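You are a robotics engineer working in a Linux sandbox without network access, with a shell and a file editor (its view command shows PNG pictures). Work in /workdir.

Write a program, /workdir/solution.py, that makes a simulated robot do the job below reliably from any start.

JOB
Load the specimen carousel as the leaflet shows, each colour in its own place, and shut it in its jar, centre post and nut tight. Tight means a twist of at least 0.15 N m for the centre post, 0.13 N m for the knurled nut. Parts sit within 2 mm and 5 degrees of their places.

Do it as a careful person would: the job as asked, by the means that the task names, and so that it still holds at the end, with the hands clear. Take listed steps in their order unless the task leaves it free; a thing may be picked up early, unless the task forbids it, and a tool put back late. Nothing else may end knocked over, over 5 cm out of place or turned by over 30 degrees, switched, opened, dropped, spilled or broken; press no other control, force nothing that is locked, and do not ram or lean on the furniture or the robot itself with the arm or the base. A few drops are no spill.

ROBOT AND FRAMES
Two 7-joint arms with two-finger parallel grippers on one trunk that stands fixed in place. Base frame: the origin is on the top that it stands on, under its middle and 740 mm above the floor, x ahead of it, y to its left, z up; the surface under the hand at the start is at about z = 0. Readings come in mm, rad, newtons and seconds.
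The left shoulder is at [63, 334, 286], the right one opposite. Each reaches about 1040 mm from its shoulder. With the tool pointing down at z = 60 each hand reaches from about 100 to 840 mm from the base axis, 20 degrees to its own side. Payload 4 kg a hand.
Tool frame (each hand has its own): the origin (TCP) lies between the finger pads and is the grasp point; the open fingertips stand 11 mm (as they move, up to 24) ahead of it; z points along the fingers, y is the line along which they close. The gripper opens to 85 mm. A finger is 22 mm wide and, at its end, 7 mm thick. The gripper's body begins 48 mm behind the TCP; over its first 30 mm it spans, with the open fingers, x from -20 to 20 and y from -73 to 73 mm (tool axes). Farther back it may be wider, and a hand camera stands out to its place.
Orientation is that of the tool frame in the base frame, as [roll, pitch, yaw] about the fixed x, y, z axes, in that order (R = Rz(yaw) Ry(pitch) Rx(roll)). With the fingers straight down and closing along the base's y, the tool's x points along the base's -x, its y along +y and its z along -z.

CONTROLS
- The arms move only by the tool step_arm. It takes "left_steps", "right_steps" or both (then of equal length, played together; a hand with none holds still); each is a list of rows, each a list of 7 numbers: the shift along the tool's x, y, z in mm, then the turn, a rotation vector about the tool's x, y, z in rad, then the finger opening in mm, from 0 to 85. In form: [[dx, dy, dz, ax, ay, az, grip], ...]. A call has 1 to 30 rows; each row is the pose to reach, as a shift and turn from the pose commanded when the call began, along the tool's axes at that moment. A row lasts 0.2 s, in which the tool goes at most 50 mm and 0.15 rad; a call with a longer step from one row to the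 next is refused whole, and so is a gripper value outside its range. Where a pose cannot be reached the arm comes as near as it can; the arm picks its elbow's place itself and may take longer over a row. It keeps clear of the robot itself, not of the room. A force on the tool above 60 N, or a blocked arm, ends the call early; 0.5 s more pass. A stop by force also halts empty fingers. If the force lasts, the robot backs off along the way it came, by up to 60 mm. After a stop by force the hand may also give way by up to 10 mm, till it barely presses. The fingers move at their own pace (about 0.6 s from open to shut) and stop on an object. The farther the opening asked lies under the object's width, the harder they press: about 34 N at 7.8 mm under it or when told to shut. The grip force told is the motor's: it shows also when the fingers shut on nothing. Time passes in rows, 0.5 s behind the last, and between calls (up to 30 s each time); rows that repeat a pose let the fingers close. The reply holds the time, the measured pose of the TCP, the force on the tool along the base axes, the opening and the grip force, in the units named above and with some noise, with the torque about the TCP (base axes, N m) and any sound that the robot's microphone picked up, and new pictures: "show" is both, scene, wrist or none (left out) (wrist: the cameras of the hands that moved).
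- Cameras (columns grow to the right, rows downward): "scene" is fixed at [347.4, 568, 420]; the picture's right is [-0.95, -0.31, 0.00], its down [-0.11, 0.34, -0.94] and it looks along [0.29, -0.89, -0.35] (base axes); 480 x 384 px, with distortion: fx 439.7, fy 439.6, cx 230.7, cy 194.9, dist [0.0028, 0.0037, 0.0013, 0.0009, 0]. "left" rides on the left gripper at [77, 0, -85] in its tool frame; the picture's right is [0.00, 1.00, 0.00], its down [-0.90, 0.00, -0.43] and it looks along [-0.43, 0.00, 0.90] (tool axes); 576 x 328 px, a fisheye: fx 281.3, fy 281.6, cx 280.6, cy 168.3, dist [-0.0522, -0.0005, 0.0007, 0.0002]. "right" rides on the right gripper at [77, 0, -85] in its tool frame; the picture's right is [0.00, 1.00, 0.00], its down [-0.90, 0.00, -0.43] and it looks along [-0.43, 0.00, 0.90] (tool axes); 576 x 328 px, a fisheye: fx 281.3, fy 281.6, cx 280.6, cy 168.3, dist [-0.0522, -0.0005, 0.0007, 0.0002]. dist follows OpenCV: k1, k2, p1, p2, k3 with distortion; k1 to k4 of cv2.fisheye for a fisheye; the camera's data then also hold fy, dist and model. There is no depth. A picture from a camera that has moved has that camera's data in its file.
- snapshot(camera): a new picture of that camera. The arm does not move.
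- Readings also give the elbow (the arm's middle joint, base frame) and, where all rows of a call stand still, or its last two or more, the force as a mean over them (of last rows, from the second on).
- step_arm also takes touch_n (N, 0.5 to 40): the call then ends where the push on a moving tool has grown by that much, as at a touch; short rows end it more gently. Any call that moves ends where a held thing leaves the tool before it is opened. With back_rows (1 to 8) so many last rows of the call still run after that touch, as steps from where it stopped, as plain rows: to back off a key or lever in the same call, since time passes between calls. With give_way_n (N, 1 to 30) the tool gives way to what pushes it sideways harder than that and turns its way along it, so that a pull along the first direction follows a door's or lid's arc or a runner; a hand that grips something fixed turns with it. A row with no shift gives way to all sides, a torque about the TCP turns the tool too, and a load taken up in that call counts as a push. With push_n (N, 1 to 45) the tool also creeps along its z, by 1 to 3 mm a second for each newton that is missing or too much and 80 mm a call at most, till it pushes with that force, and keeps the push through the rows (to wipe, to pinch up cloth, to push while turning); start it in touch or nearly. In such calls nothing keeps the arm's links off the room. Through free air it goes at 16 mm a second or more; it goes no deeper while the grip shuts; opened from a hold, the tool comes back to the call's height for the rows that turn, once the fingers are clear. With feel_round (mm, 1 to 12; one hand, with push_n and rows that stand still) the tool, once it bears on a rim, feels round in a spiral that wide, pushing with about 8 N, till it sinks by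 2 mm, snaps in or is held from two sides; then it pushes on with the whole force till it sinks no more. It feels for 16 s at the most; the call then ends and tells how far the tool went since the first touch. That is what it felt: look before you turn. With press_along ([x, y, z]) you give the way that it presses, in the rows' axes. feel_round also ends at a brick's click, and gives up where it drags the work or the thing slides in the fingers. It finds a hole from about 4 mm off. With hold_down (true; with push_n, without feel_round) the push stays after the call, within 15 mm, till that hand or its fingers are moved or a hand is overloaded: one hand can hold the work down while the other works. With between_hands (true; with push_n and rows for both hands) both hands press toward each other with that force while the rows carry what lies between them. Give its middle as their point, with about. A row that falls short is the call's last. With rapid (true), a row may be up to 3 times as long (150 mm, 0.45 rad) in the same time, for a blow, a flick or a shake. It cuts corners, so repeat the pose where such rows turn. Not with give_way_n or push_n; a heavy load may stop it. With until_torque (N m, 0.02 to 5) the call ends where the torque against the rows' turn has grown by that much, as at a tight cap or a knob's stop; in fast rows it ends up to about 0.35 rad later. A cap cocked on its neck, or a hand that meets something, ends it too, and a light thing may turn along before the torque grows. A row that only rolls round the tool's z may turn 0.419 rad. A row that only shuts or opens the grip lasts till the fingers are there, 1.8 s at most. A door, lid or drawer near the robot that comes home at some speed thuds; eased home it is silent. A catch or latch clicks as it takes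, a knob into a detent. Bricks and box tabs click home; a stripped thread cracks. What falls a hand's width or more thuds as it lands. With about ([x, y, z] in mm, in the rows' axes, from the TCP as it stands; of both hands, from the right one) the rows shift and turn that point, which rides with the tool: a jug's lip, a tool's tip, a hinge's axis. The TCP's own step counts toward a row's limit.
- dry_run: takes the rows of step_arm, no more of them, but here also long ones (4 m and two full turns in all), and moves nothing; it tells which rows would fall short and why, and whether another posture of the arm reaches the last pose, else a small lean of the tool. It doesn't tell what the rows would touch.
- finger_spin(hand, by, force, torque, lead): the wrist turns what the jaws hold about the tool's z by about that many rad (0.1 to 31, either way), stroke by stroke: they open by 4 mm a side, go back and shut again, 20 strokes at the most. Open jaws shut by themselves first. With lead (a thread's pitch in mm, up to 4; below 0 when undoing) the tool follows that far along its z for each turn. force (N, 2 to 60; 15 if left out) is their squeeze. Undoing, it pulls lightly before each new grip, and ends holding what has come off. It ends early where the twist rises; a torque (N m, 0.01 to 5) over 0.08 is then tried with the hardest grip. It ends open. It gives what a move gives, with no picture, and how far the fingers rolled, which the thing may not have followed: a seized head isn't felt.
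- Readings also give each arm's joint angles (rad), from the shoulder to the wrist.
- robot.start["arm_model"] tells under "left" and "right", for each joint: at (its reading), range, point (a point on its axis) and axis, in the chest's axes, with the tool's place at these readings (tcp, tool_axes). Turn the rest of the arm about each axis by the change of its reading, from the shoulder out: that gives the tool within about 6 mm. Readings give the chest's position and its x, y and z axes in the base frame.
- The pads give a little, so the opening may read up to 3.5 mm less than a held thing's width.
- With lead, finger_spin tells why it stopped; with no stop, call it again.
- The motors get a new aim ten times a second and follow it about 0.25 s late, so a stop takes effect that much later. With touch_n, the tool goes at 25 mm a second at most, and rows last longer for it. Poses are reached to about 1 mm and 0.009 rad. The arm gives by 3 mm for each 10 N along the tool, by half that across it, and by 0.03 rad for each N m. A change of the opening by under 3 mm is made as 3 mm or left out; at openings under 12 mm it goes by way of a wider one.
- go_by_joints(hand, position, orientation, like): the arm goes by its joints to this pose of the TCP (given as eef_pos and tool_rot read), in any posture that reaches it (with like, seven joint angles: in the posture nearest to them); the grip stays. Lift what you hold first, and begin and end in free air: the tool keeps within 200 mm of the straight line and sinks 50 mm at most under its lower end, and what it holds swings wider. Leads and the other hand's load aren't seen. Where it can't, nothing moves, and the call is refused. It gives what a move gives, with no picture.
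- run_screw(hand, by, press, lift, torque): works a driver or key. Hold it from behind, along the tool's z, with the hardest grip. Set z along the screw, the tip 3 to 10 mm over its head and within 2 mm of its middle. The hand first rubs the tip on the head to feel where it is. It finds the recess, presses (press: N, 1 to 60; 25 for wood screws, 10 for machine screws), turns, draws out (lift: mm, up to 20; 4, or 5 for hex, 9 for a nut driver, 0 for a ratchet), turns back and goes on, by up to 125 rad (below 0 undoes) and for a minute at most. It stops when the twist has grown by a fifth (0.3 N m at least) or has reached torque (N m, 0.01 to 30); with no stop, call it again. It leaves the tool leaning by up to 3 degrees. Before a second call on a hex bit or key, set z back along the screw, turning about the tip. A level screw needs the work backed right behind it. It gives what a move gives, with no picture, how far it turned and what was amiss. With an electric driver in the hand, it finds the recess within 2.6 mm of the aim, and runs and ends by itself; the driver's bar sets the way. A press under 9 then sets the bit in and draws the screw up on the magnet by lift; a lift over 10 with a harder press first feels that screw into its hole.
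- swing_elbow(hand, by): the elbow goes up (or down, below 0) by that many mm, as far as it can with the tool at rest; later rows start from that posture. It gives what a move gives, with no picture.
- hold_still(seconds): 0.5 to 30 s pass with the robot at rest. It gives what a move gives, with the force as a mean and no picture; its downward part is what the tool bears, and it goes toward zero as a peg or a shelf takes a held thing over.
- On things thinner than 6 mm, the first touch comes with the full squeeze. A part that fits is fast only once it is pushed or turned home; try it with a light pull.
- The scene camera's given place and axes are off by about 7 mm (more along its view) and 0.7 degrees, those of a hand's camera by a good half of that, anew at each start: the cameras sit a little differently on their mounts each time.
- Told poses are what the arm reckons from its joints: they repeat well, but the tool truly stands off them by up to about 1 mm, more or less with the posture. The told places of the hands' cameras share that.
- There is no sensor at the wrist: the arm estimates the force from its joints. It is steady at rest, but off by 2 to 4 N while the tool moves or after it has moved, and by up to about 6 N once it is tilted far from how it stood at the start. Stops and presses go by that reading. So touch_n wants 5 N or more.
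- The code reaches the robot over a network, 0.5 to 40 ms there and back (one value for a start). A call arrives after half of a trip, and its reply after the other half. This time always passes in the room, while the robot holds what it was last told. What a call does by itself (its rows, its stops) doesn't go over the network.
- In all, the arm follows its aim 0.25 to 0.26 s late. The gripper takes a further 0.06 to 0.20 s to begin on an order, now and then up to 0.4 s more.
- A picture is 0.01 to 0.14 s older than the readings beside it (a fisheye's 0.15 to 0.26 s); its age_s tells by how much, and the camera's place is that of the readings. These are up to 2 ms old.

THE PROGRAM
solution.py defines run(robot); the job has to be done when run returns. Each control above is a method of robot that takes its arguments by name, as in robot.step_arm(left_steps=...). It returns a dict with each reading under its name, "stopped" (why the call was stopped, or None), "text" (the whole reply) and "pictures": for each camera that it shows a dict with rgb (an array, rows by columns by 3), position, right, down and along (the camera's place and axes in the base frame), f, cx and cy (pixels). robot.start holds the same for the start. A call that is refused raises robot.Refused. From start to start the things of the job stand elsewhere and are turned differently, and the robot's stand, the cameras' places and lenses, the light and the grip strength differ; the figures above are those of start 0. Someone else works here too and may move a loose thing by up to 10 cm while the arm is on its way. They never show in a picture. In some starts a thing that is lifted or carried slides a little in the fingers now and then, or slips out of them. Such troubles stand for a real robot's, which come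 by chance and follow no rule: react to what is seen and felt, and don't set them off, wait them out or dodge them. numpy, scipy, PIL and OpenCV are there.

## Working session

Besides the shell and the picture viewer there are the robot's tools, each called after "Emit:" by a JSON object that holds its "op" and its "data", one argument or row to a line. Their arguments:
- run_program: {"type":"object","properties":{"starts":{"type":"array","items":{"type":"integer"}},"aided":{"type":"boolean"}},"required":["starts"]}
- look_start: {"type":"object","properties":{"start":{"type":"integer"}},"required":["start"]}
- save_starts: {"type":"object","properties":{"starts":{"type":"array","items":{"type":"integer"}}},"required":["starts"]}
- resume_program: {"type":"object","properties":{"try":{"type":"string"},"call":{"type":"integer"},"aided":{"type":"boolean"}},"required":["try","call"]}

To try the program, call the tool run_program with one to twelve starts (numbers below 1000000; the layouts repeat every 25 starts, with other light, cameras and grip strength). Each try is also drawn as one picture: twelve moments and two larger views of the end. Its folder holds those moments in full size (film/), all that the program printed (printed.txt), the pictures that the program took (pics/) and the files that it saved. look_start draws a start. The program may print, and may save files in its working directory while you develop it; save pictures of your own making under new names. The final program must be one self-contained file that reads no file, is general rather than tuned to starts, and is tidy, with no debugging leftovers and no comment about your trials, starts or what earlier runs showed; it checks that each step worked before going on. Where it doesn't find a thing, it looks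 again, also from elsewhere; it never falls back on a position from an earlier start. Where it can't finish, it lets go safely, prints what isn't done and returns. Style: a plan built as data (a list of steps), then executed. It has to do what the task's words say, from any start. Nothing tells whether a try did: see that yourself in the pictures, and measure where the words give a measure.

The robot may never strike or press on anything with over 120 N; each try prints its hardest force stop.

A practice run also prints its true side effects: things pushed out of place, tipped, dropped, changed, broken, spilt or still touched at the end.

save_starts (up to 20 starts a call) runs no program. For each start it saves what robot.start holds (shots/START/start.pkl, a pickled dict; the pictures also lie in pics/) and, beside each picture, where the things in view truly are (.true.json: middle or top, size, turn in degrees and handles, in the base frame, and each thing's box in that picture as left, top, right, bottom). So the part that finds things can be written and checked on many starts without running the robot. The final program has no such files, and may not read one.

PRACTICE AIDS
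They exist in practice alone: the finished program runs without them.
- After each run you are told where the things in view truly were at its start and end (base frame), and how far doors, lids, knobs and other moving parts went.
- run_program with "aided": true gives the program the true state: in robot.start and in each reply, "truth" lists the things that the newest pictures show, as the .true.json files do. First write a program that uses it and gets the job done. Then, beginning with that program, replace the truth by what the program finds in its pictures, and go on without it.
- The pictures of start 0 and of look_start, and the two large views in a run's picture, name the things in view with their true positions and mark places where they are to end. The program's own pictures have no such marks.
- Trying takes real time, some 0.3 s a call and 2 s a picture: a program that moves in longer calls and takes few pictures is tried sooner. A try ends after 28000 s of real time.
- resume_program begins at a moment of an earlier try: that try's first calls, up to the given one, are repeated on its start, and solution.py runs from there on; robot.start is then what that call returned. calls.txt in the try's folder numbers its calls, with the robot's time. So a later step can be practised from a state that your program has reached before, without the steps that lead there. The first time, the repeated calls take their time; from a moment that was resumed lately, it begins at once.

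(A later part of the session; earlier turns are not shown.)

```bash
cd /workdir; cat src/b_see.py src/c_find.py
```

```text
# ---------------------------------------------------------------- pictures


class Camera:
    """The hand's fisheye: its lens, its place on the tool and the colour it gives the bench."""

    def __init__(self, picture, tool):
        self.focal = np.array([picture["f"], picture["fy"]])
        self.middle = np.array([picture["cx"], picture["cy"]])
        self.bend = np.r_[picture["dist"][::-1], 1.0]
        axes = Rotation.from_matrix(np.column_stack([picture[name] for name in ("right", "down", "along")]))
        self.mount = np.linalg.inv(tool) @ pose_of(picture["position"], axes.as_matrix())
        self.grey = np.full(3, 140, np.float32)
        rows, columns = picture["rgb"].shape[:2]
        self.field = np.zeros((rows, columns), np.uint8)
        cv2.circle(self.field, tuple(int(v) for v in self.middle), int(0.485 * columns), 1, -1)
        self.field[:2] = self.field[-2:] = 0

    def pixels(self, points):
        off_axis = np.maximum(np.hypot(points[..., 0], points[..., 1]), 1e-9)
        angle = np.minimum(np.arctan2(off_axis, points[..., 2]), 1.6)
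        scale = angle * np.polyval(self.bend, angle ** 2) / off_axis
        return points[..., :2] * scale[..., None] * self.focal + self.middle

    def clear_of_fingers(self, opening):
        mask = self.field.copy()
        for block in finger_blocks(opening):
            edges = np.linspace(block[:, None], block[None], 4).reshape(-1, 3)
            hull = cv2.convexHull(self.pixels(moved(np.linalg.inv(self.mount), edges)).round().astype(np.int32))
            cv2.fillConvexPoly(mask, hull, 0)
        return mask


def sample(image, pixels, method=cv2.INTER_LINEAR):
    grid = pixels.astype(np.float32).reshape(-1, pixels.shape[-2], 2)
    return cv2.remap(image, grid, None, method).reshape(pixels.shape[:-1] + image.shape[2:])


class View:
    """One picture, with the pose of the tool when it was taken."""

    def __init__(self, camera, rgb, tool, opening):
        self.camera, self.rgb, self.tool, self.opening = camera, rgb, tool, opening

    @cached_property
    def image(self):
        """The colours, scaled so that the bench is (1, 1, 1)."""
        return self.rgb.astype(np.float32) / self.camera.grey

    @cached_property
    def slopes(self):
        smooth = cv2.GaussianBlur(self.image, (0, 0), 0.8)
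        return [cv2.Sobel(smooth, -1, *order, scale=1 / 8) for order in ((1, 0), (0, 1))]

    @cached_property
    def clear(self):
        return self.camera.clear_of_fingers(self.opening)

    @property
    def eye(self):
        return self.tool @ self.camera.mount

    def project(self, points):
        return self.camera.pixels(moved(np.linalg.inv(self.eye), points))

    def sees(self, pixels):
        return sample(self.clear, pixels, cv2.INTER_NEAREST) > 0

    def across(self, points, directions):
        """Where an edge lies in the picture, and the direction across it there."""
        pixels = self.project(points)
        along = unit(self.project(points + 0.1 * directions) - pixels)
        return pixels, np.column_stack([along[:, 1], -along[:, 0]])

    def level(self, xs, ys, height):
        """The picture as a map of a level plane, indexed [x, y], and where the map is valid."""
        pixels = self.project(np.stack(np.broadcast_arrays(xs[:, None], ys[None], height), -1))
        return sample(self.image, pixels), self.sees(pixels)

    def colours(self, points):
        pixels = self.project(points)
        return sample(self.image, pixels)[self.sees(pixels)]


def redness(colours):
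    return (colours[..., 0] - colours[..., 1]) / (colours[..., 0] + colours[..., 1] + 0.5)


@dataclass
class Trace:
    """What a picture shows along an expected edge."""
    view: View
    points: np.ndarray      # the model points whose edge was found
    pixels: np.ndarray
    normals: np.ndarray
    sought: int             # how many model points were in sight

    def misfit(self, pose):
        return ((self.view.project(moved(pose, self.points)) - self.pixels) * self.normals).sum(1)


def trace(view, pose, points, directions, reach, sort="edge"):
    """Look across an expected line, up to reach pixels, for an edge or for the middle of a red stripe."""
    pixels, normals = view.across(moved(pose, points), directions @ pose[:3, :3].T)
    offsets = np.arange(-reach - 2, reach + 2.01, 0.25)
    lines = pixels[:, None] + offsets[:, None] * normals[:, None]
    if not len(lines):
        return Trace(view, points, pixels, normals, 0)
    colours = sample(view.image, lines)
    if sort == "stripe":
        strength, least = gaussian_filter1d(redness(colours), 3, axis=1), 0.06
    else:
        strength, least = 4 * np.linalg.norm(gaussian_filter1d(colours, 2, axis=1, order=1), axis=2), 0.035
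    offsets, strength = offsets[7:-7], strength[:, 7:-7]
    before, at, after = strength[:, :-2], strength[:, 1:-1], strength[:, 2:]
    peaks = np.where((at >= before) & (at >= after), at, 0)
    best = np.arange(len(lines)), (peaks * np.exp(-0.7 * (offsets[1:-1] / reach) ** 2)).argmax(1)
    shift = (before[best] - after[best]) / (2 * (before[best] + after[best] - 2 * at[best]) - 1e-9)
    found = pixels + (offsets[1:-1][best[1]] + 0.25 * np.clip(shift, -1, 1))[:, None] * normals
    in_sight = view.sees(lines).all(1)
    good = in_sight & (peaks[best] > least)
    return Trace(view, points[good], found[good], normals[good], int(in_sight.sum()))


def shifted(pose, change, axes=np.eye(3)):
    """The pose after a shift along, and a turn about, the given axes."""
    return pose_of(pose[:3, 3] + axes @ change[:3], turn(axes @ change[3:]) @ pose[:3, :3])


def settle(tracer, pose, leeway, reaches, axes=np.eye(3)):
    """Fit a pose to what tracer(pose, reach) finds; leeway tells how far each of its six values may stray.

    Returns the pose and the share of the lines in sight that the pictures bear out."""
    basis = np.diag(leeway)[:, np.array(leeway) > 0]
    values = np.zeros(basis.shape[1])

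    def misfits(trial):
        at = shifted(pose, basis @ trial, axes)
        return np.concatenate([t.misfit(at) for t in traces])

    for reach in reaches:
        traces = tracer(shifted(pose, basis @ values, axes), reach)
        for _ in range(3):
            errors = misfits(values)
            slopes = np.column_stack([(misfits(values + step) - errors) / 1e-3 for step in 1e-3 * np.eye(len(values))])
            weights = 1 / (1 + (errors / (0.3 * reach)) ** 2)
            values = values - np.linalg.solve(slopes.T @ (weights[:, None] * slopes) + np.eye(len(values)),
                                              slopes.T @ (weights * errors) + values)
    borne_out = (np.abs(misfits(values)) < 0.9).sum() / max(sum(t.sought for t in traces), 25)
    return shifted(pose, basis @ values, axes), borne_out


def outline_from(view, shape, pose):
    return outline(shape, moved(np.linalg.inv(pose), view.eye[:3, 3]))


def best_shift(views, shape, pose, shifts):
    """The pose under the one of the shifts that lays the shape's outline best on the pictures' edges, and its score."""
    total, count = np.zeros(len(shifts)), np.zeros(len(shifts))
    for view in views:
        points, directions = outline_from(view, shape, pose)
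        points = moved(pose, points)
        normals = view.across(points, directions @ pose[:3, :3].T)[1]
        pixels = view.project(points + shifts[:, None])
        strength = np.linalg.norm(sum(sample(slope, pixels) * normals[:, [k]] for k, slope in enumerate(view.slopes)), axis=2)
        in_sight = view.sees(pixels)
        total += (in_sight * strength / (strength + 0.1)).sum(1)
        count += in_sight.sum(1)
    scores = total / (count + 20)
    return pose_of(pose[:3, 3] + shifts[scores.argmax()], pose[:3, :3]), scores.max()


def grid(span, step, first=np.eye(3)[0], second=np.eye(3)[1]):
    values = np.arange(-span, span + step / 2, step)
    return (values[:, None, None] * first + values[None, :, None] * second).reshape(-1, 3)


def shape_tracer(views, shape):
    return lambda pose, reach: [trace(view, pose, *outline_from(view, shape, pose), reach) for view in views]


def fit_resting(views, shape, pose, span, swing=0.06):
    """Measure where a part rests whose level is known and, if it leans, which way it points."""
    pose = best_shift(views, shape, pose, grid(span, 0.5))[0]
    if abs(pose[2, 2]) > 0.98:
        return settle(shape_tracer(views, shape), pose, (3, 3, 0, 0, 0, 0), (1.5, 1.25))
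    return settle(shape_tracer(views, shape), pose, (3, 3, 0, 0, 0.02, swing), (2, 1.5, 1.25), turn(heading_of(pose) * UP))


# ---------------------------------------------------------------- the base and the plate


def seal_traces(views, pose, reach, occluders=()):
    traces = []
    for view in views:
        points, directions = circle(*SEAL)
        shows = in_the_open(view, moved(pose, points), occluders)
        traces.append(trace(view, pose, points[shows], directions[shows], reach, "stripe"))
    return traces


def in_the_open(view, points, occluders):
    """Which points are not hidden by one of the (shape, pose) pairs."""
    shows = np.ones(len(points), bool)
    for shape, pose in occluders:
        inverse = np.linalg.inv(pose)
        drums = [(radius + 1.5, bottom, top + 1) for radius, bottom, top in shape.drums]
        shows &= ~hidden(drums, moved(inverse, points), moved(inverse, view.eye[:3, 3]))
    return shows


def plate_traces(views, pose, reach, occluders=(), lift=0):
    """The rim of the plate, which lies lift above the pose, and the red ring round its key hole, on the x axis."""
    radius, _, top = SHAPES["plate"].drums[0]
    ring, ring_directions = circle(KEY_RING, lift + top)
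    lines = [(*circle(radius, lift + top), "edge"), (ring + (KEY_CIRCLE, 0, 0), ring_directions, "stripe")]
    traces = []
    for view in views:
        for points, directions, sort in lines:
            shows = in_the_open(view, moved(pose, points), occluders)
            traces.append(trace(view, pose, points[shows], directions[shows], reach, sort))
    return traces


def key_bearing(views, centre, mark):
    """The bearing about centre at which the red mark, given as points about its own middle, shows best."""
    bearings = np.radians(np.arange(0, 360, 0.5))
    total, count = np.zeros(len(bearings)), np.zeros(len(bearings))
    for view in views:
        pixels = view.project(centre + polar(KEY_CIRCLE, bearings)[:, None] + mark)
        in_sight = view.sees(pixels)
        total += (redness(sample(view.image, pixels)) * in_sight).sum(1)
        count += in_sight.sum(1)
    red = total / (count + 0.1 * len(mark))
    excess = np.maximum(red - (red.max() + np.median(red)) / 2, 0)
    excess *= np.abs(wrapped(bearings - bearings[red.argmax()])) < 0.2
    return np.angle(excess @ np.exp(1j * bearings)), red.max() - np.median(red)


def key_pin_bearing(views, centre):
    mark = np.concatenate([circle(2.2, height)[0] for height in np.linspace(PLATE_SEAT + 1, KEY_PIN_TOP, 5)])
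    return key_bearing(views, centre, mark)


def key_hole_bearing(views, centre):
    return key_bearing(views, centre, circle(KEY_RING, SHAPES["plate"].drums[0][2])[0])


def hole_near(view, spot):
    """Where the plate's dark pin hole near the spot lies, or None if it doesn't show."""
    xs, ys = (np.arange(-4, 4.1, 0.25) + c for c in spot[:2])
    image, valid = view.level(xs, ys, spot[2] - HOLE_SHADE)
    grey = image.mean(2)
    dark = np.maximum((np.median(grey) + grey.min()) / 2 - grey, 0)
    if not valid.all() or grey.min() > 0.6 * np.median(grey) or dark[1:-1, 1:-1].sum() < 0.98 * dark.sum():
        return None
    return np.array([dark.sum(1) @ xs / dark.sum(), dark.sum(0) @ ys / dark.sum(), spot[2]])


def ring_kernel(radius, blur=1.0):
    offsets = np.arange(-int(radius + 3 * blur), int(radius + 3 * blur) + 1)
    spots = offsets[:, None] + 1j * offsets[None]
    weights = np.exp(-0.5 * ((np.abs(spots) - radius) / blur) ** 2)
    return (weights / weights.sum()).astype(np.float32), np.angle(spots)


def convolved(image, kernel):
    return cv2.filter2D(image.astype(np.float32), -1, kernel.astype(np.float32), borderType=cv2.BORDER_CONSTANT)


def find_seal(views, centre, span):
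    """The middle of the base, by its red ring, and how well that shows."""
    xs, ys = (np.arange(c - span - 100, c + span + 100) for c in centre[:2])
    kernel = ring_kernel(SEAL[0])[0]
    best, place = 0, None
    for view in views:
        image, valid = view.level(xs, ys, SEAL[1])
        red = redness(image)
        stripe = np.clip(cv2.GaussianBlur(red, (0, 0), 1.5) - cv2.GaussianBlur(red, (0, 0), 6), 0, 0.04) * valid
        score = convolved(stripe / 0.04, kernel)
        i, j = np.unravel_index(score.argmax(), score.shape)
        if score[i, j] > best:
            best, place = score[i, j], np.array([xs[i], ys[j], 0])
    return place, best


def bench_colour(views, base):
    around = np.concatenate([circle(radius, 0)[0] for radius in range(115, 160, 5)]) + base
    raw = []
    for view in views:
        pixels = view.project(around)
        raw.append(sample(view.rgb, pixels)[view.sees(pixels)])
    return np.median(np.concatenate(raw), axis=0).astype(np.float32)


def calibrate(views, base):
    """Correct the camera's place on the tool from pictures of the base's red ring.

    Returns the middle of the base and the share of the ring that the pictures bear out."""
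    camera = views[0].camera
    given, leeway = camera.mount, np.array([4, 4, 4, 0.007, 0.007, 0.007])

    def adopt(values):
        camera.mount = given @ shifted(np.eye(4), values[:6] * leeway)
        return pose_of(base + np.r_[values[6:], 0])

    def misfits(values):
        pose = adopt(values)
        return np.concatenate([t.misfit(pose) for t in traces] + [values[:6]])

    values = np.zeros(8)
    for reach in (14, 8, 4, 2, 2):
        traces = seal_traces(views, adopt(values), reach)
        values = least_squares(misfits, values, loss="soft_l1", f_scale=0.4).x
    borne_out = min((np.abs(t.misfit(adopt(values))) < 1).sum() / max(t.sought, 1) for t in traces if t.sought > 30)
    return adopt(values)[:3, 3], borne_out


# ---------------------------------------------------------------- telling the parts apart

# hue in degrees with its leeway, then the ranges of saturation and of brightness (the bench has 1)
PAINTS = {
    "yellow": (54, 12, (0.45, 1), (0.6, 9)), "orange": (25, 11, (0.45, 1), (0.6, 9)),
    "red": (3, 11, (0.45, 1), (0.5, 9)), "pink": (345, 14, (0.15, 0.45), (0.8, 9)),
    "purple": (283, 20, (0.3, 1), (0.4, 9)), "blue": (228, 18, (0.3, 1), (0.4, 9)),
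    "teal": (178, 18, (0.3, 1), (0.5, 9)), "green": (125, 22, (0.25, 1), (0.4, 9)),
    "brass": (46, 11, (0.3, 1), (0.5, 9)), "copper": (27, 13, (0.22, 1), (0.5, 9)),
    "white": (0, 999, (0, 0.13), (0.95, 9)), "black": (0, 999, (0, 0.15), (0, 0.7)),
    "bench": (0, 999, (0, 0.07), (0.6, 1.4)), "grey": (0, 999, (0, 0.1), (0, 9)),
}


def tint(colours):
    """Hue, saturation and brightness of a patch; highlights have little say in it."""
    chroma = colours @ np.exp(2j * np.pi / 3 * np.arange(3))
    brightness = colours.max(1)
    return (np.degrees(np.angle(chroma.sum())) % 360,
            np.percentile(np.abs(chroma) / (brightness + 0.1), 70), np.median(brightness))


def within(value, low, high, fade):
    return np.exp(-(max(low - value, value - high, 0) / fade) ** 2)


def paint_match(colours, paint):
    if len(colours) < 8:
        return 0
    hue, saturation, brightness = tint(colours)
    wanted, leeway, saturations, brightnesses = PAINTS[paint]
    off = abs((hue - wanted + 180) % 360 - 180)
    return (within(off, 0, leeway / 2, leeway) * within(saturation, *saturations, 0.06)
            * within(brightness, *brightnesses, 0.15))


def colours_at(views, shape, pose, points):
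    """The colours at those of the points, given in the part's frame, that the part doesn't hide."""
    found = [np.zeros((0, 3))]
    for view in views:
        shows = ~hidden(shape.drums, points, moved(np.linalg.inv(pose), view.eye[:3, 3]))
        if shows.any():
            found.append(view.colours(moved(pose, points[shows])))
    return np.concatenate(found)


def coat_match(views, shape, paint, pose):
    """How well the part's face and the wall below it, or else its underside, show its paint."""
    inner, outer, height = shape.face
    depth = height - next(bottom for _, bottom, top in shape.drums if top == height)
    rings = [(radius, height) for radius in np.linspace(inner + 1, outer - 1, 3)]
    rings += [(outer, height - share * depth) for share in (0.2, 0.4, 0.6)]
    if pose[2, 2] < -0.9:
        rings, paint = [(outer - 1, 0)], "white" if shape is SHAPES["stub"] else paint
    return paint_match(colours_at(views, shape, pose, np.concatenate([circle(*ring, 3)[0] for ring in rings])), paint)


def ground_match(views, shape, spot):
    """How much the surface round a part looks like one that it may rest on."""
    around = colours_at(views, shape, pose_of(spot), circle(shape.radius + max(6, shape.middle), 0, 2)[0])
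    if len(around) < 8:
        return 0
    return paint_match(np.tile(np.median(around, axis=0), (8, 1)), "bench" if spot[2] < 5 else "grey")


def circle_map(view, xs, ys, radius, height, blur):
    """For each spot of a level plane, how much of a circle about it runs along edges, and how much is in sight."""
    image, valid = view.level(xs, ys, height)
    image = cv2.GaussianBlur(image, (0, 0), 0.8)
    slope = cv2.Sobel(image, -1, 0, 1, scale=1 / 8) + 1j * cv2.Sobel(image, -1, 1, 0, scale=1 / 8)
    lie = (slope ** 2).sum(2) / ((np.abs(slope) ** 2).sum(2) + 0.015 ** 2) * valid
    weights, angles = ring_kernel(radius, blur)
    return (convolved(lie.real, weights * np.cos(2 * angles)) + convolved(lie.imag, weights * np.sin(2 * angles)),
            convolved(valid, weights))


def candidates(views, rings, centre, span, blur=1.0):
    """Spots within span of centre, and on its level, over which the (radius, height) rings show, each with a score."""
    reach = int(span + rings[0][0] + 4)
    xs, ys = (np.arange(-reach, reach + 1) + c for c in centre[:2])
    maps = [circle_map(view, xs, ys, radius, centre[2] + height, blur) for view in views for radius, height in rings]
    score = sum(m[0] for m in maps) / (sum(m[1] for m in maps) + 0.2 * len(rings))
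    in_sight = np.max([m[1] for m in maps], axis=0) > 0.7
    peaks = np.argwhere((score == maximum_filter(score, 9)) & (score > 0.2 / blur) & in_sight)
    found = [(score[i, j], np.array([xs[i], ys[j], centre[2]])) for i, j in peaks]
    return [(score, spot) for score, spot in found if np.abs(spot - centre).max() <= span]


def standing_candidates(views, shape, centre, span):
    return candidates(views, [shape.face[1:], *(mark for mark in shape.marks if mark[1])], centre, span)


def fallen_candidates(views, shape, centre, span):
    return candidates(views, [(0.85 * shape.radius, 0.8 * min(shape.radius, shape.top))], centre, span, 2.0)


def standing_sightings(views, shape, paint, spots):
    """The poses at these spots that suit a standing part of this shape and paint, each with its merit."""
    found = []
    for spot in spots:
        if (len(found) < 12 and coat_match(views, shape, paint, pose_of(spot)) > 0.3
                and ground_match(views, shape, spot) > 0.3):
            pose, share = fit_resting(views, shape, pose_of(spot), 2)
            found.append((share * coat_match(views, shape, paint, pose) * ground_match(views, shape, pose[:3, 3]), pose))
    return found


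def fallen_sightings(views, shape, paint, spot):
    """The poses in which a part may have fallen over near the spot, each with its merit.

    A pose that accounts for more edges than the upright one has the greater merit."""
    def edges(pose):
        return sum(len(outline_from(view, shape, pose)[0]) for view in views)

    found, ground = [], ground_match(views, shape, spot)
    for rest in (rest for rest in shape.rests if rest and ground > 0.3):
        headings = np.radians(np.arange(0, 360, 15)) if rest < 180 else [0]
        guesses = [best_shift(views, shape, resting(shape, spot, np.radians(rest), heading), grid(4, 1))
                   for heading in headings]
        for _, guess in best_first((score * coat_match(views, shape, paint, pose), pose) for pose, score in guesses)[:2]:
            pose, share = fit_resting(views, shape, guess, 0.5, 0.3)
            weight = np.sqrt(edges(pose) / edges(pose_of(spot)))
            found.append((share * weight * coat_match(views, shape, paint, pose) * ground, pose))
    return found
```

```bash
cd /workdir; cat src/e_bench.py src/f_grasp.py
```

```text
# ---------------------------------------------------------------- what stands on the bench

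LEAFLET_SIDE = -290     # to the right of this y, the leaflet stands somewhere beyond the parts


@dataclass(eq=False)
class Part:
    name: str
    kind: str
    paint: str
    seat: np.ndarray = None         # where it belongs, in the frame of the carousel's base
    seated: bool = False
    pose: np.ndarray = None         # None while it isn't known
    last_seen: np.ndarray = None
    misses: list = field(default_factory=list)      # where the fingers failed to get it: (stance, spot)

    @property
    def shape(self):
        return SHAPES[self.kind]

    @property
    def racked(self):
        return self.kind == "stub" and self.pose is not None and is_upright(self.pose) and self.pose[2, 3] == RACK_TOP

    def lose(self):
        if self.pose is not None:
            self.last_seen = self.pose[:3, 3]
        self.pose = None


def gap_to(shape, pose, points):
    """The least distance from the points to a part; below 0 if one lies inside it."""
    local = moved(np.linalg.inv(pose), points)
    radial, height = shape.radial(local), local[:, 2]
    gaps = []
    for radius, bottom, top in shape.drums:
        beside, beyond = radial - radius, np.maximum(bottom - height, height - top)
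        gaps.append(np.where((beside > 0) & (beyond > 0), np.hypot(beside, beyond), np.maximum(beside, beyond)).min())
    return min(gaps)


class Bench:
    """What is known of the things on the bench. The base's x axis points at its key pin."""

    def __init__(self, parts):
        self.parts = parts
        self.base, self.rack = Part("base", "base", "black"), Part("rack", "rack", "black")
        self.ground = None      # the hull round the places at which things stood: the top is flat within it

    def things(self, *without):
        return [(part.shape, part.pose) for part in (self.base, self.rack, *self.parts)
                if part.pose is not None and part not in without]

    def of_kind(self, kind):
        return [part for part in self.parts if part.kind == kind]

    def place_of(self, part):
        return self.base.pose @ part.seat

    def put_base(self, pose):
        self.base.pose = pose
        for part in self.parts:
            if part.seated:
                part.pose = self.place_of(part)

    def note_ground(self):
        prints = [moved(pose, circle(shape.drums[0][0], 0, 20)[0])[:, :2] for shape, pose in self.things() if is_upright(pose)]
        known = [self.ground.points[self.ground.vertices]] if self.ground else []
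        self.ground = ConvexHull(np.concatenate(prints + known))

    def outside(self, points):
        return (points[:, :2] @ self.ground.equations[:, :2].T + self.ground.equations[:, 2]).max(1)

    def outlying(self, spot):
        """How far a spot lies off the known ground on the leaflet's side."""
        return max(self.outside(spot[None])[0], 0) if self.ground and spot[1] < LEAFLET_SIDE else 0

    def trespass(self, points):
        """How far the points stray toward the leaflet, which leans away from the parts."""
        points = points[points[:, 1] < LEAFLET_SIDE]
        return (self.outside(points) - 50 - 0.4 * points[:, 2]).max(initial=0) if self.ground else 0

    def gaps(self, points, *without):
        """The distances from the points to those things that are near them."""
        low, high = points.min(0) - 30, points.max(0) + 30
        return np.array([30] + [gap_to(shape, pose, points) for shape, pose in self.things(*without)
                                if np.all(pose[:3, 3] + max(shape.radius, shape.top) > low)
                                and np.all(pose[:3, 3] - shape.radius < high)])

    def level_at(self, points, margin, *without):
        """For each point, the height of the highest face within margin of its plumb line."""
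        levels = np.zeros(len(points))
        for shape, pose in self.things(*without):
            radial = shape.radial(moved(np.linalg.inv(pose), points))
            for radius, _, top in shape.drums if is_upright(pose) else ():
                levels = np.maximum(levels, (radial < radius + margin) * (pose[2, 3] + top))
        return levels

    def may_rest(self, part, spots, standing):
        """Those of the spots that lie on a free face. A stub stands only in a hole."""
        levels = self.level_at(np.reshape(spots, (-1, 3)), 4, part)
        lowest = RACK_TOP if standing and part.kind == "stub" else 0
        return [spot for spot, level in zip(spots, levels) if abs(max(level, lowest) - spot[2]) < 0.1]

    def likely_spots(self, part, views, centres, span, standing):
        """Where a part of this kind may be, within span of one of the centres and on its level; the likeliest first."""
        finder = standing_candidates if standing else fallen_candidates
        ranked = [entry for centre in centres for entry in finder(views, part.shape, centre, span)]
        return self.may_rest(part, [spot for _, spot in best_first(ranked)], standing)[:200 if standing else 12]

    def spot(self, parts, views, centre, span):
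        """Look in the pictures for these parts, all of one kind and upright on the level of centre."""
        for part in parts:
            part.lose()
        spots = self.likely_spots(parts[0], views, [centre], span, True)
        found = [(merit - self.outlying(pose[:3, 3]) / 300, merit, paint, pose) for paint in {part.paint for part in parts}
                 for merit, pose in standing_sightings(views, parts[0].shape, paint, spots)]
        for _, merit, paint, pose in best_first(found):
            part = next((part for part in parts if part.paint == paint and part.pose is None), None)
            if part and merit > (0.5 if part.kind == "stub" else 0.65) and self.may_rest(part, [pose[:3, 3]], True):
                part.pose = pose
                log("spot", part.name, "%.2f" % merit, pose[:3, 3].round())  # dev

    def spot_all(self, views, centre):
        """Find every part. Those that the leaflet's pictures can pass for come last, when the ground is known."""
        self.ground = self.rack.pose = None
        for part in self.parts:
            part.lose()
        for kind in ("plate", "lid", "collar", "post", "mount", "nut"):
            self.spot(self.of_kind(kind), views, np.r_[centre[:2], 0], 450)
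            self.note_ground()
        stubs = self.of_kind("stub")
        self.spot(stubs, views, np.r_[centre[:2], RACK_TOP], 450)
        places = [stub.pose[:3, 3] for stub in stubs if stub.racked]
        if places:
            self.spot(stubs, views, np.median(places, axis=0), 135)

    def put_rack(self):
        """Tell from the stubs in it where the rack stands."""
        places = np.float32([part.pose[:2, 3] for part in self.parts if part.racked]).reshape(-1, 2)
        middle, sides, degrees = cv2.minAreaRect(places)
        log("rack", middle, sides, degrees)  # dev
        if np.abs(np.sort(sides)[::-1] - RACK_HOLES).max() > 10:
            raise Trouble("the stubs that were found don't stand as the rack's holes do")
        self.rack.pose = pose_of([*middle, 0], turn(np.radians(degrees + 90 * (sides[1] > sides[0])) * UP))

    def follow_rack(self, views):
        """Find the stubs that are left in the rack anew, and move the rack with them."""
        stubs = [part for part in self.parts if part.racked]
        self.spot(stubs, views, self.rack.pose[:3, 3] + RACK_TOP * UP, 220)
        pairs = np.array([(stub.last_seen, stub.pose[:3, 3]) for stub in stubs if stub.racked])
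        if len(pairs):
            before, after = pairs.mean(0)
            angle = np.angle(np.vdot(*((pairs - pairs.mean(0)) @ (1, 1j, 0)).T))
            self.rack.pose = pose_of(after, turn(angle * UP)) @ pose_of(-before) @ self.rack.pose

    def sightings(self, part, views, centre, span):
        """The poses, standing or fallen, in which the part seems to show within span of centre; the best first."""
        levels = {pose[2, 3] + top for shape, pose in self.things() for radius, _, top in shape.drums if radius > 50}
        centres = [np.r_[centre[:2], level] for level in levels | {0, RACK_TOP}]
        spots = [self.place_of(part)[:3, 3], *self.likely_spots(part, views, centres, span, True)]
        found = standing_sightings(views, part.shape, part.paint, spots)
        if any(part.shape.rests):
            spots = self.may_rest(part, centres, False) + self.likely_spots(part, views, centres, span, False)
            found += [sighting for spot in spots if self.trespass(spot[None]) < 40
                      for sighting in fallen_sightings(views, part.shape, part.paint, spot)]
        return best_first(found)

    def bare_spots(self, part, margin):
        """Spots on the bare top that have room for the part and this margin round it."""
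        radius = part.shape.radius
        spots = np.concatenate([grid(450, 30) + self.base.pose[:3, 3], [part.pose[:3, 3]]]) * (1, 1, 0)
        return list(spots[(self.outside(spots) < 10 - radius) & (self.level_at(spots, radius + margin, part) == 0)])


# ---------------------------------------------------------------- ways to hold a part
#
# A "hold" is a part's pose in the tool frame. A part that has fallen over, or that lies too far off to be
# taken from straight above, is taken with the fingers tilted, put down at another tilt and taken again.

TILTS = np.radians(np.arange(-30, 61, 3))
SWINGS = np.radians(np.arange(-120, 121, 10))       # headings, counted from the arm's bearing
PAD = 11                                            # half the width of a finger
REGRIP = 20                                         # the cost of putting a part down and taking it again


def is_ready(shape, hold):
    """Whether a part that is held so can be put into its seat: the fingers are in line and end above its underside."""
    corners = moved(np.linalg.inv(hold), [(side, 0, tip_lead(shape.width)) for side in (-PAD, PAD)])
    return -hold[2, 2] > np.cos(shape.slant) and corners[:, 2].min() > 0.4


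def releases(shape, hold):
    """The ways to put a held part down: the cost of what is left to do, its lean, the tilt, the height of its middle."""
    middle, sines, cosines = moved(hold, shape.middle * UP), np.sin(TILTS), np.cos(TILTS)
    leans = np.arccos(np.clip(sines * hold[0, 2] - cosines * hold[2, 2], -1, 1))
    over_fingers = sines * middle[0] + PAD * np.abs(sines) + cosines * (tip_lead(shape.width) - middle[2]) + 1
    for index, rest in enumerate(np.radians(shape.rests)):
        height = clearance(shape, pose_of(UP, turn([0, rest, 0])))
        misses, falls = np.abs(leans - rest), np.maximum(over_fingers - height, 0)
        costs = np.where((misses < 0.17) & (falls < 5), REGRIP * (index + 1) + 10 * misses + falls + np.abs(TILTS), np.inf)
        best = costs.argmin()
        yield costs[best], rest, TILTS[best], height + falls[best]


def work_left(shape, hold):
    return 0 if is_ready(shape, hold) else min(releases(shape, hold))[0]


def standing_grasps(shape, pose, bearing):
    """Groups of stances that hold a standing part alike, each with a cost and the part's width between the fingers."""
    for tilt in TILTS:
        crossing = np.clip(23 * tilt, -9, 9)        # tilted pads hold the part near their lower corner
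        spot = pose[:3, 3] + (shape.tips + (PAD - abs(crossing)) * abs(np.sin(tilt))) * UP
        point = (-crossing, 0, tip_lead(shape.width))
        yield [stance_with(point, spot, bearing + swing, tilt) for swing in SWINGS], 8 * abs(tilt) + 2 * (tilt != 0), shape.width


def fallen_grasps(shape, pose, bearing):
    """The same for a fallen part. Where its diameter can't be got at, it may be taken askew from straight above."""
    middle, room = moved(pose, shape.middle * UP), clearance(shape, pose) - 1.5
    lengthwise = [[bearing + wrapped(heading_of(pose) + side - bearing)] for side in (0, np.pi)]
    for headings, tilt, aside in product([bearing + SWINGS] if pose[2, 2] < -0.98 else lengthwise, TILTS[::2], range(-8, 9, 2)):
        askew = abs(lean_of(pose, headings[0]) - tilt)
        deepest = shape.middle - 0.8 - (PAD + abs(aside)) * askew if askew < shape.slant else 6
        depth = min((room - PAD * abs(np.sin(tilt)) - aside * np.sin(tilt)) / np.cos(tilt), deepest)
        if depth > 0:
            point = (aside, 0, tip_lead(shape.width) - depth)
            cost = 2 * abs(tilt) + 0.1 * abs(aside) + 4 / (1 + depth)
            yield [stance_with(point, middle, heading, tilt) for heading in headings], cost, shape.width
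    for heading, aside in product(bearing + SWINGS, (-4, 0, 4)):
        across = polar(1, heading + np.pi / 2)
        extents = (moved(pose, part_points(shape)) - middle) @ across
        spot, width = middle + (extents.max() + extents.min()) / 2 * across, np.ptp(extents)
        yield [stance_with((aside, 0, tip_lead(width) - min(room, 6)), spot, heading, 0)], 8 + 0.1 * abs(aside), width
```

```bash
cd /workdir; cat src/g_hand.py
```

```text
# ---------------------------------------------------------------- looking, taking and putting down

LOOK_GAP = 45           # the hand looks at a part from this far off before it takes it
CAMERA_TILT = 0.445     # with this tilt the camera looks straight down
BERTH = 12              # by this much the hand passes over things
LOOKOUTS = [np.array([x, y]) for x in (400, 580, 760, 940) for y in (-600, -360, -120, 120)]


def lookouts(near):
    """The place itself, and then places ever farther off."""
    return [near[:2], *sorted(LOOKOUTS, key=lambda place: np.linalg.norm(place - near[:2]))]


class Hand:
    """The working arm with its camera, and the part that it holds."""

    def __init__(self, robot, bench):
        self.arm, self.bench = Arm(robot, "right"), bench
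        self.camera = Camera(robot.start["pictures"]["right"], self.arm.pose)
        self.held, self.hold, self.held_width = None, None, 0

    # -------- moving

    def points_at(self, stance, openings):
        load = [moved(self.hold, part_points(self.held.shape))] if self.held else []
        return moved(tool_pose(stance), np.concatenate([hand_points(round(opening)) for opening in openings] + load))

    def clear_height(self, stance, openings):
        """The least height of the stance at which the hand, with what it holds, passes over the things there."""
        points = self.points_at(stance, openings)
        return stance[2] + BERTH + (self.bench.level_at(points, BERTH, self.held) - points[:, 2]).max()

    def crowding(self, stance, opening, part, *further):
        """How hard the things round the part hem the hand in at the stance and above it; infinite if it can't go there."""
        stances = [stance, raised(stance, LOOK_GAP), raised(stance, 15), *further]
        if not all(self.arm.reaches(stance) for stance in stances):
            return np.inf
        points = np.concatenate([moved(tool_pose(stance), hand_points(round(opening))) for stance in stances])
        gaps, trespass = self.bench.gaps(points, part, self.held), self.bench.trespass(points)
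        if min(gaps.min(), points[:, 2].min()) < 0.3 or trespass > 40:
            return np.inf
        return ((np.maximum(7 - gaps, 0) ** 2).sum() + trespass) / 10

    def route(self, goal, openings):
        """Corners that lead to over the goal. A held part goes no higher than it has to, so that it can't fall far."""
        start = self.arm.stance
        line = [self.arm.within_reach(stance) for stance in [start, *between(start, goal, 20)]]
        heights = np.array([self.clear_height(stance, openings) for stance in line])
        heights[0], heights[-1] = max(heights[0], start[2] + (20 if self.held else 0)), max(heights[-1], goal[2])
        if self.held:
            ramp = 10 * np.arange(len(line))
            heights = np.maximum.accumulate(np.maximum.accumulate((heights - ramp)[::-1])[::-1] + ramp)
            return [raised(stance, height - stance[2]) for stance, height in zip(line, heights)]
        return [raised(end, max(heights.max(), 85) - end[2]) for end in (start, goal)]

    def travel(self, *ending, grip=None):
        """Go over the things on the way and through the last corners; return the view from there."""
        grip = None if self.held else grip
        corners = [*self.route(ending[0], {self.arm.width, grip or self.arm.width}), *ending]
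        return self.go(along(self.arm.stance, corners, 25 if self.held else 40), grip)

    def go(self, stances, grip=None):
        """Go through the stances and return the view from the last."""
        stances = [self.arm.within_reach(stance) for stance in stances]
        arrived = self.arm.play(stances + stances[-1:], grip, show="wrist")
        self.check_grip()
        self.arm.true_up()
        if not arrived or np.linalg.norm(self.arm.pose[:3, 3] - stances[-1][:3]) > 15:
            raise Trouble(f"the arm didn't get where it was sent ({self.arm.stopped})")
        return View(self.camera, self.arm.reply["pictures"]["right"]["rgb"], self.arm.pose, self.arm.width)

    # -------- looking

    def lookout(self, spot):
        """The stance at which the camera looks straight down from that spot, or from as near to it as is safe."""
        stance = self.arm.within_reach(stance_with(self.camera.mount[:3, 3], spot, 0, CAMERA_TILT))
        while self.bench.trespass(self.points_at(stance, [OPEN])) > 0:
            stance = self.arm.within_reach(displaced(stance, (0, 10, 0)))
        return raised(stance, max(self.clear_height(stance, [SHUT, OPEN]) - stance[2], 0))

    def look_at(self, place, height):
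        """Two views, side by side, from this height over the place."""
        first = self.travel(self.lookout(np.array([place[0], place[1] - height / 4, height])), grip=15)
        return [first, self.travel(self.lookout(first.eye[:3, 3] + (0, height / 2, 0)))]

    def search(self, part):
        """Look for a part, first where it was seen last, and look closely at whatever seems to be it."""
        bench, near = self.bench, self.bench.base.pose[:3, 3] if part.last_seen is None else part.last_seen
        for height, least, examined in ((250, 0.55, [spot for _, spot in part.misses[1:]]), (210, 0.45, [])):
            for place in lookouts(near):
                for merit, pose in bench.sightings(part, self.look_at(place, height), place, 200)[:6]:
                    spot = spot_under(part.shape, pose)
                    log("seems", part.name, "%.2f" % merit, spot, "%.2f" % pose[2, 2])  # dev
                    if merit > 0.25 and all(np.linalg.norm((spot - other)[:2]) > 15 for other in examined):
                        examined.append(spot)
                        found = bench.sightings(part, self.look_at(spot, spot[2] + part.shape.top + 165), spot, 30)
                        log("close", [("%.2f" % q, spot_under(part.shape, p).round(), "%.2f" % p[2, 2]) for q, p in found[:4]])  # dev
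                        if found and found[0][0] > least:
                            part.pose = found[0][1]
                            return bench.note_ground()
        raise DeadEnd(f"the {part.name} is nowhere to be seen")

    def measure(self, part, view):
        """Measure a part that rests close by; tell whether it is there."""
        pose, share = fit_resting([view], part.shape, part.pose, 6, 0.2)
        if part.kind == "plate":
            pose[:3, :3] = turn(key_hole_bearing([view], pose[:3, 3])[0] * UP)
            pose, share = settle(lambda at, reach: plate_traces([view], at, reach), pose, (2, 2, 0, 0, 0, 0.05), (2, 1.5))
        match = coat_match([view], part.shape, part.paint, pose)
        log("measure", part.name, "shift", pose[:3, 3] - part.pose[:3, 3], "share %.2f paint %.2f" % (share, match))  # dev
        if share > 0.42 and match > 0.3:
            part.pose = pose
        return part.pose is pose

    def doubt(self, part):
        """Stop relying on where the part was; if that was in the rack, the rack may have been moved."""
        if part.racked:
            self.bench.follow_rack(self.look_at(self.bench.rack.pose[:3, 3], 300))
        else:
            part.lose()

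    # -------- taking

    def drawbacks(self, part, stance):
        """What speaks against a grasp: that it has failed, or that the plate's key hole can't be seen and turned home."""
        cost = REGRIP * sum(np.abs(stance - miss)[3:].max() < 0.25 for miss, _ in part.misses)
        if part.kind == "plate":
            from_key, base = stance[3] - yaw_of(part.pose), self.bench.base.pose
            swing = wrapped(yaw_of(base) + from_key - self.arm.bearing(base[:3, 3]))
            cost += 1.5 * (1 - np.cos(from_key)) + (0.3 * abs(swing) if abs(swing) < 2.1 else np.inf)
        return cost

    def best_grasp(self, part, limit=np.inf):
        """The stance at which the part is best taken, its width there and the opening; None if there is none."""
        bearing, options = self.arm.bearing(part.pose[:3, 3]), []
        for stances, cost, width in (standing_grasps if is_upright(part.pose) else fallen_grasps)(part.shape, part.pose, bearing):
            cost += work_left(part.shape, np.linalg.inv(tool_pose(stances[0])) @ part.pose)
            options += [(cost + 0.5 * abs(stance[3] - bearing) + self.drawbacks(part, stance) + price, (stance, width, width + spare))
                        for stance in stances for spare, price in ((12, 0), (6, 1))]

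        def crowding(choice):
            grasp, _, opening = choice
            return self.crowding(grasp, opening, part, *(backed_off(grasp, gap) for gap in (15, 30, LOOK_GAP)))

        return cheapest(options, crowding, limit)

    def take(self, part):
        """Look at the part from close by and grip it. If it doesn't show there, it is sought; if found there again, taken."""
        doubted = None
        for _ in range(6):
            if part.pose is None:
                self.search(part)
            expected, choice = part.pose, self.best_grasp(part)
            if choice is None:
                part.lose()
                raise Trouble(f"there is no room to take the {part.name}")
            grasp, width, opening = choice
            log("grasp", part.name, grasp, "width %.1f opening %.1f" % (width, opening))  # dev
            view = self.travel(backed_off(grasp, LOOK_GAP), grip=opening)
            if self.measure(part, view) or (doubted is not None and distance(doubted, expected) < 3):
                motion = part.pose @ np.linalg.inv(expected)
                if distance(part.pose, expected) < 4 and abs(yaw_of(motion)) < 0.25:
                    return self.grip(part, self.arm.stance_of(motion @ tool_pose(grasp)), width)
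            else:
                self.doubt(part)
            doubted = expected
        raise Trouble(f"the {part.name} doesn't stay where it is seen")

    def grip(self, part, grasp, width):
        opening = self.arm.grip
        self.arm.move(backed_off(grasp, LOOK_GAP - 10), grasp, stride=5, touch_n=8)
        arrived = np.linalg.norm(self.arm.pose[:3, 3] - grasp[:3]) < 3
        if arrived:
            self.arm.jaws(SHUT)
        if not (arrived and (width - 3.5 if is_upright(part.pose) else 4) < self.arm.width < width + 2):
            part.misses.append((grasp, spot_under(part.shape, part.pose)))
            self.arm.jaws(opening)
            self.doubt(part)
            raise Trouble(f"the fingers didn't get hold of the {part.name}")
        self.held, self.hold, self.held_width = part, np.linalg.inv(self.arm.pose) @ part.pose, self.arm.width
        self.hold[1, 3] = (np.linalg.inv(tool_pose(grasp)) @ part.pose)[1, 3]

    def check_grip(self):
        part = self.held
        if part and (self.arm.width < self.held_width / 2 or "left the tool" in (self.arm.stopped or "")):
            part.pose, self.held = self.arm.pose @ self.hold, None
            part.lose()
            raise Trouble(f"the {part.name} slipped out of the fingers")

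    def check_hold(self, view):
        """Measure how the held part sits in the fingers, and whether it has slid; tell whether it shows there."""
        shape, axes, expected = self.held.shape, view.tool[:3, :3], view.tool @ self.hold
        tracer = shape_tracer([view], shape)
        guess = best_shift([view], shape, expected, grid(3, 0.5, axes[:, 0], 0.2 * axes[:, 1]))[0]
        pose, share = settle(tracer, guess, (2, 0.5, 0, 0, 0, 0), (1.5, 1.25), axes)
        guess = best_shift([view], shape, expected, grid(6, 0.5, axes[:, 0], axes[:, 2]))[0]
        slid, slid_share = settle(tracer, guess, (2, 0.5, 2, 0, 0.1, 0), (3, 1.5, 1.25), axes)
        log("hold", self.held.name, self.hold[:3, 3], "shift", (pose - expected)[:3, 3] @ axes, "%.2f" % share, "free", (slid - expected)[:3, 3] @ axes,  # dev
            np.degrees(Rotation.from_matrix(slid[:3, :3] @ expected[:3, :3].T).as_rotvec() @ axes), "%.2f" % slid_share)  # dev
        if slid_share > share + 0.15:
            pose, share = slid, slid_share
        if self.held.kind == "plate":
            pose = settle(lambda at, reach: plate_traces([view], at, reach), pose, (0, 0, 0, 0, 0, 0.06), (6, 3, 1.5))[0]
            log("yaw in hand %.1f" % np.degrees(yaw_of(pose @ np.linalg.inv(expected))))  # dev
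        if share > 0.35:
            self.hold = np.linalg.inv(view.tool) @ pose
        return share > 0.35

    # -------- putting down

    def placing(self, pose, heading):
        """The stance at which the held part is upright at the pose. The plate's key decides the heading."""
        tilt = np.arctan2(self.hold[0, 2], -self.hold[2, 2])
        if self.held.kind == "plate":
            bearing = self.arm.bearing(pose[:3, 3])
            heading = bearing + wrapped(yaw_of(pose) - yaw_of(tool_pose([0, 0, 0, bearing, tilt]) @ self.hold))
        return stance_with(self.hold[:3, 3], pose[:3, 3], heading, tilt)

    def release_crowding(self, stance):
        return self.crowding(stance, self.held_width + 8.5, self.held, raised(stance, 30))

    def best_heading(self, pose):
        """The heading at which the held part is best put at the pose; None if there is no room."""
        return cheapest([(0.5 * abs(swing), self.arm.bearing(pose[:3, 3]) + swing) for swing in SWINGS],
                        lambda heading: self.release_crowding(self.placing(pose, heading)))

    def lower(self, goal, entry):
        """Bring the held part down till it touches, slowly from entry mm above goal on; tell how far above goal it is."""
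        aimed = displaced(goal, (self.arm.aim - self.arm.pose)[:3, 3] * (1, 1, 0))
        corners = slack_taken_up(raised(aimed, entry + 2))
        self.arm.play(along(self.arm.stance, corners, 5) + between(corners[-1], raised(aimed, -6), 2.5), touch_n=9)
        self.check_grip()
        log("lower", self.held.name, self.arm.pose[:3, 3] - goal[:3], "comp", aimed[:2] - goal[:2])  # dev
        return self.arm.pose[2, 3] - goal[2]

    def insert(self, goal, entry, highest):
        """Lower the held part to goal and, if it stops short, feel for the way in; tell whether it went in."""
        if self.lower(goal, entry) > 2.5:
            self.arm.feel_round(10)
            self.check_grip()
            log("felt", self.arm.pose[:3, 3] - goal[:3])  # dev
        return -3 < self.arm.pose[2, 3] - goal[2] < highest

    def let_go(self):
        """Open the fingers a little and rise; return the view from there."""
        self.held = None
        self.arm.jaws(self.held_width + 8.5)
        return self.go(between(self.arm.stance, raised(self.arm.stance, LOOK_GAP), 15))

    def best_release(self):
        """The stance at which the held part is best put down to be taken again, and the lean at which it then rests."""
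        part, here = self.held, self.arm.pose[:3, 3]
        middle, options = moved(self.hold, part.shape.middle * UP), []
        ways = [way for way in releases(part.shape, self.hold) if way[0] < np.inf]
        for spot in self.bench.bare_spots(part, 18) or self.bench.bare_spots(part, 3):
            bearing = self.arm.bearing(spot)
            too_far = not self.arm.reaches(np.r_[spot + (part.shape.top + 2 * LOOK_GAP) * UP, bearing, 0])
            cost = np.linalg.norm(spot - here) / 50 + REGRIP * too_far
            options += [(cost + price + 0.5 * abs(swing), (spot, bearing + swing, price, *way))
                        for price, *way in ways for swing in SWINGS[::2]]

        def stance_for(choice):
            spot, heading, _, _, tilt, height = choice
            return stance_with(middle, spot + height * UP, heading, tilt)

        def hindrance(choice):
            spot, _, price, rest, _, _ = choice
            cost = self.release_crowding(stance_for(choice))
            if rest and cost < np.inf:
                trial = resting(part.shape, spot, rest, heading_of(tool_pose(stance_for(choice)) @ self.hold))
                cost += 4 * (self.best_grasp(replace(part, pose=trial, misses=[]), price - 2) is None)
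            return cost

        choice = cheapest(options, hindrance)
        if choice is None:
            raise Trouble(f"there is no room to put the {part.name} down")
        return stance_for(choice), choice[3]

    def set_aside(self):
        """Put the held part down on the bare top."""
        part, (stance, rest) = self.held, self.best_release()
        log("aside", part.name, stance, "rest %.2f" % rest)  # dev
        self.travel(raised(stance, 22))
        self.lower(stance, 4)
        pose = self.arm.pose @ self.hold
        part.pose, part.misses = pose_of(moved(pose, part.shape.middle * UP) * (1, 1, 0), turn(yaw_of(pose) * UP)), []
        if rest:
            part.lose()
        self.let_go()
```

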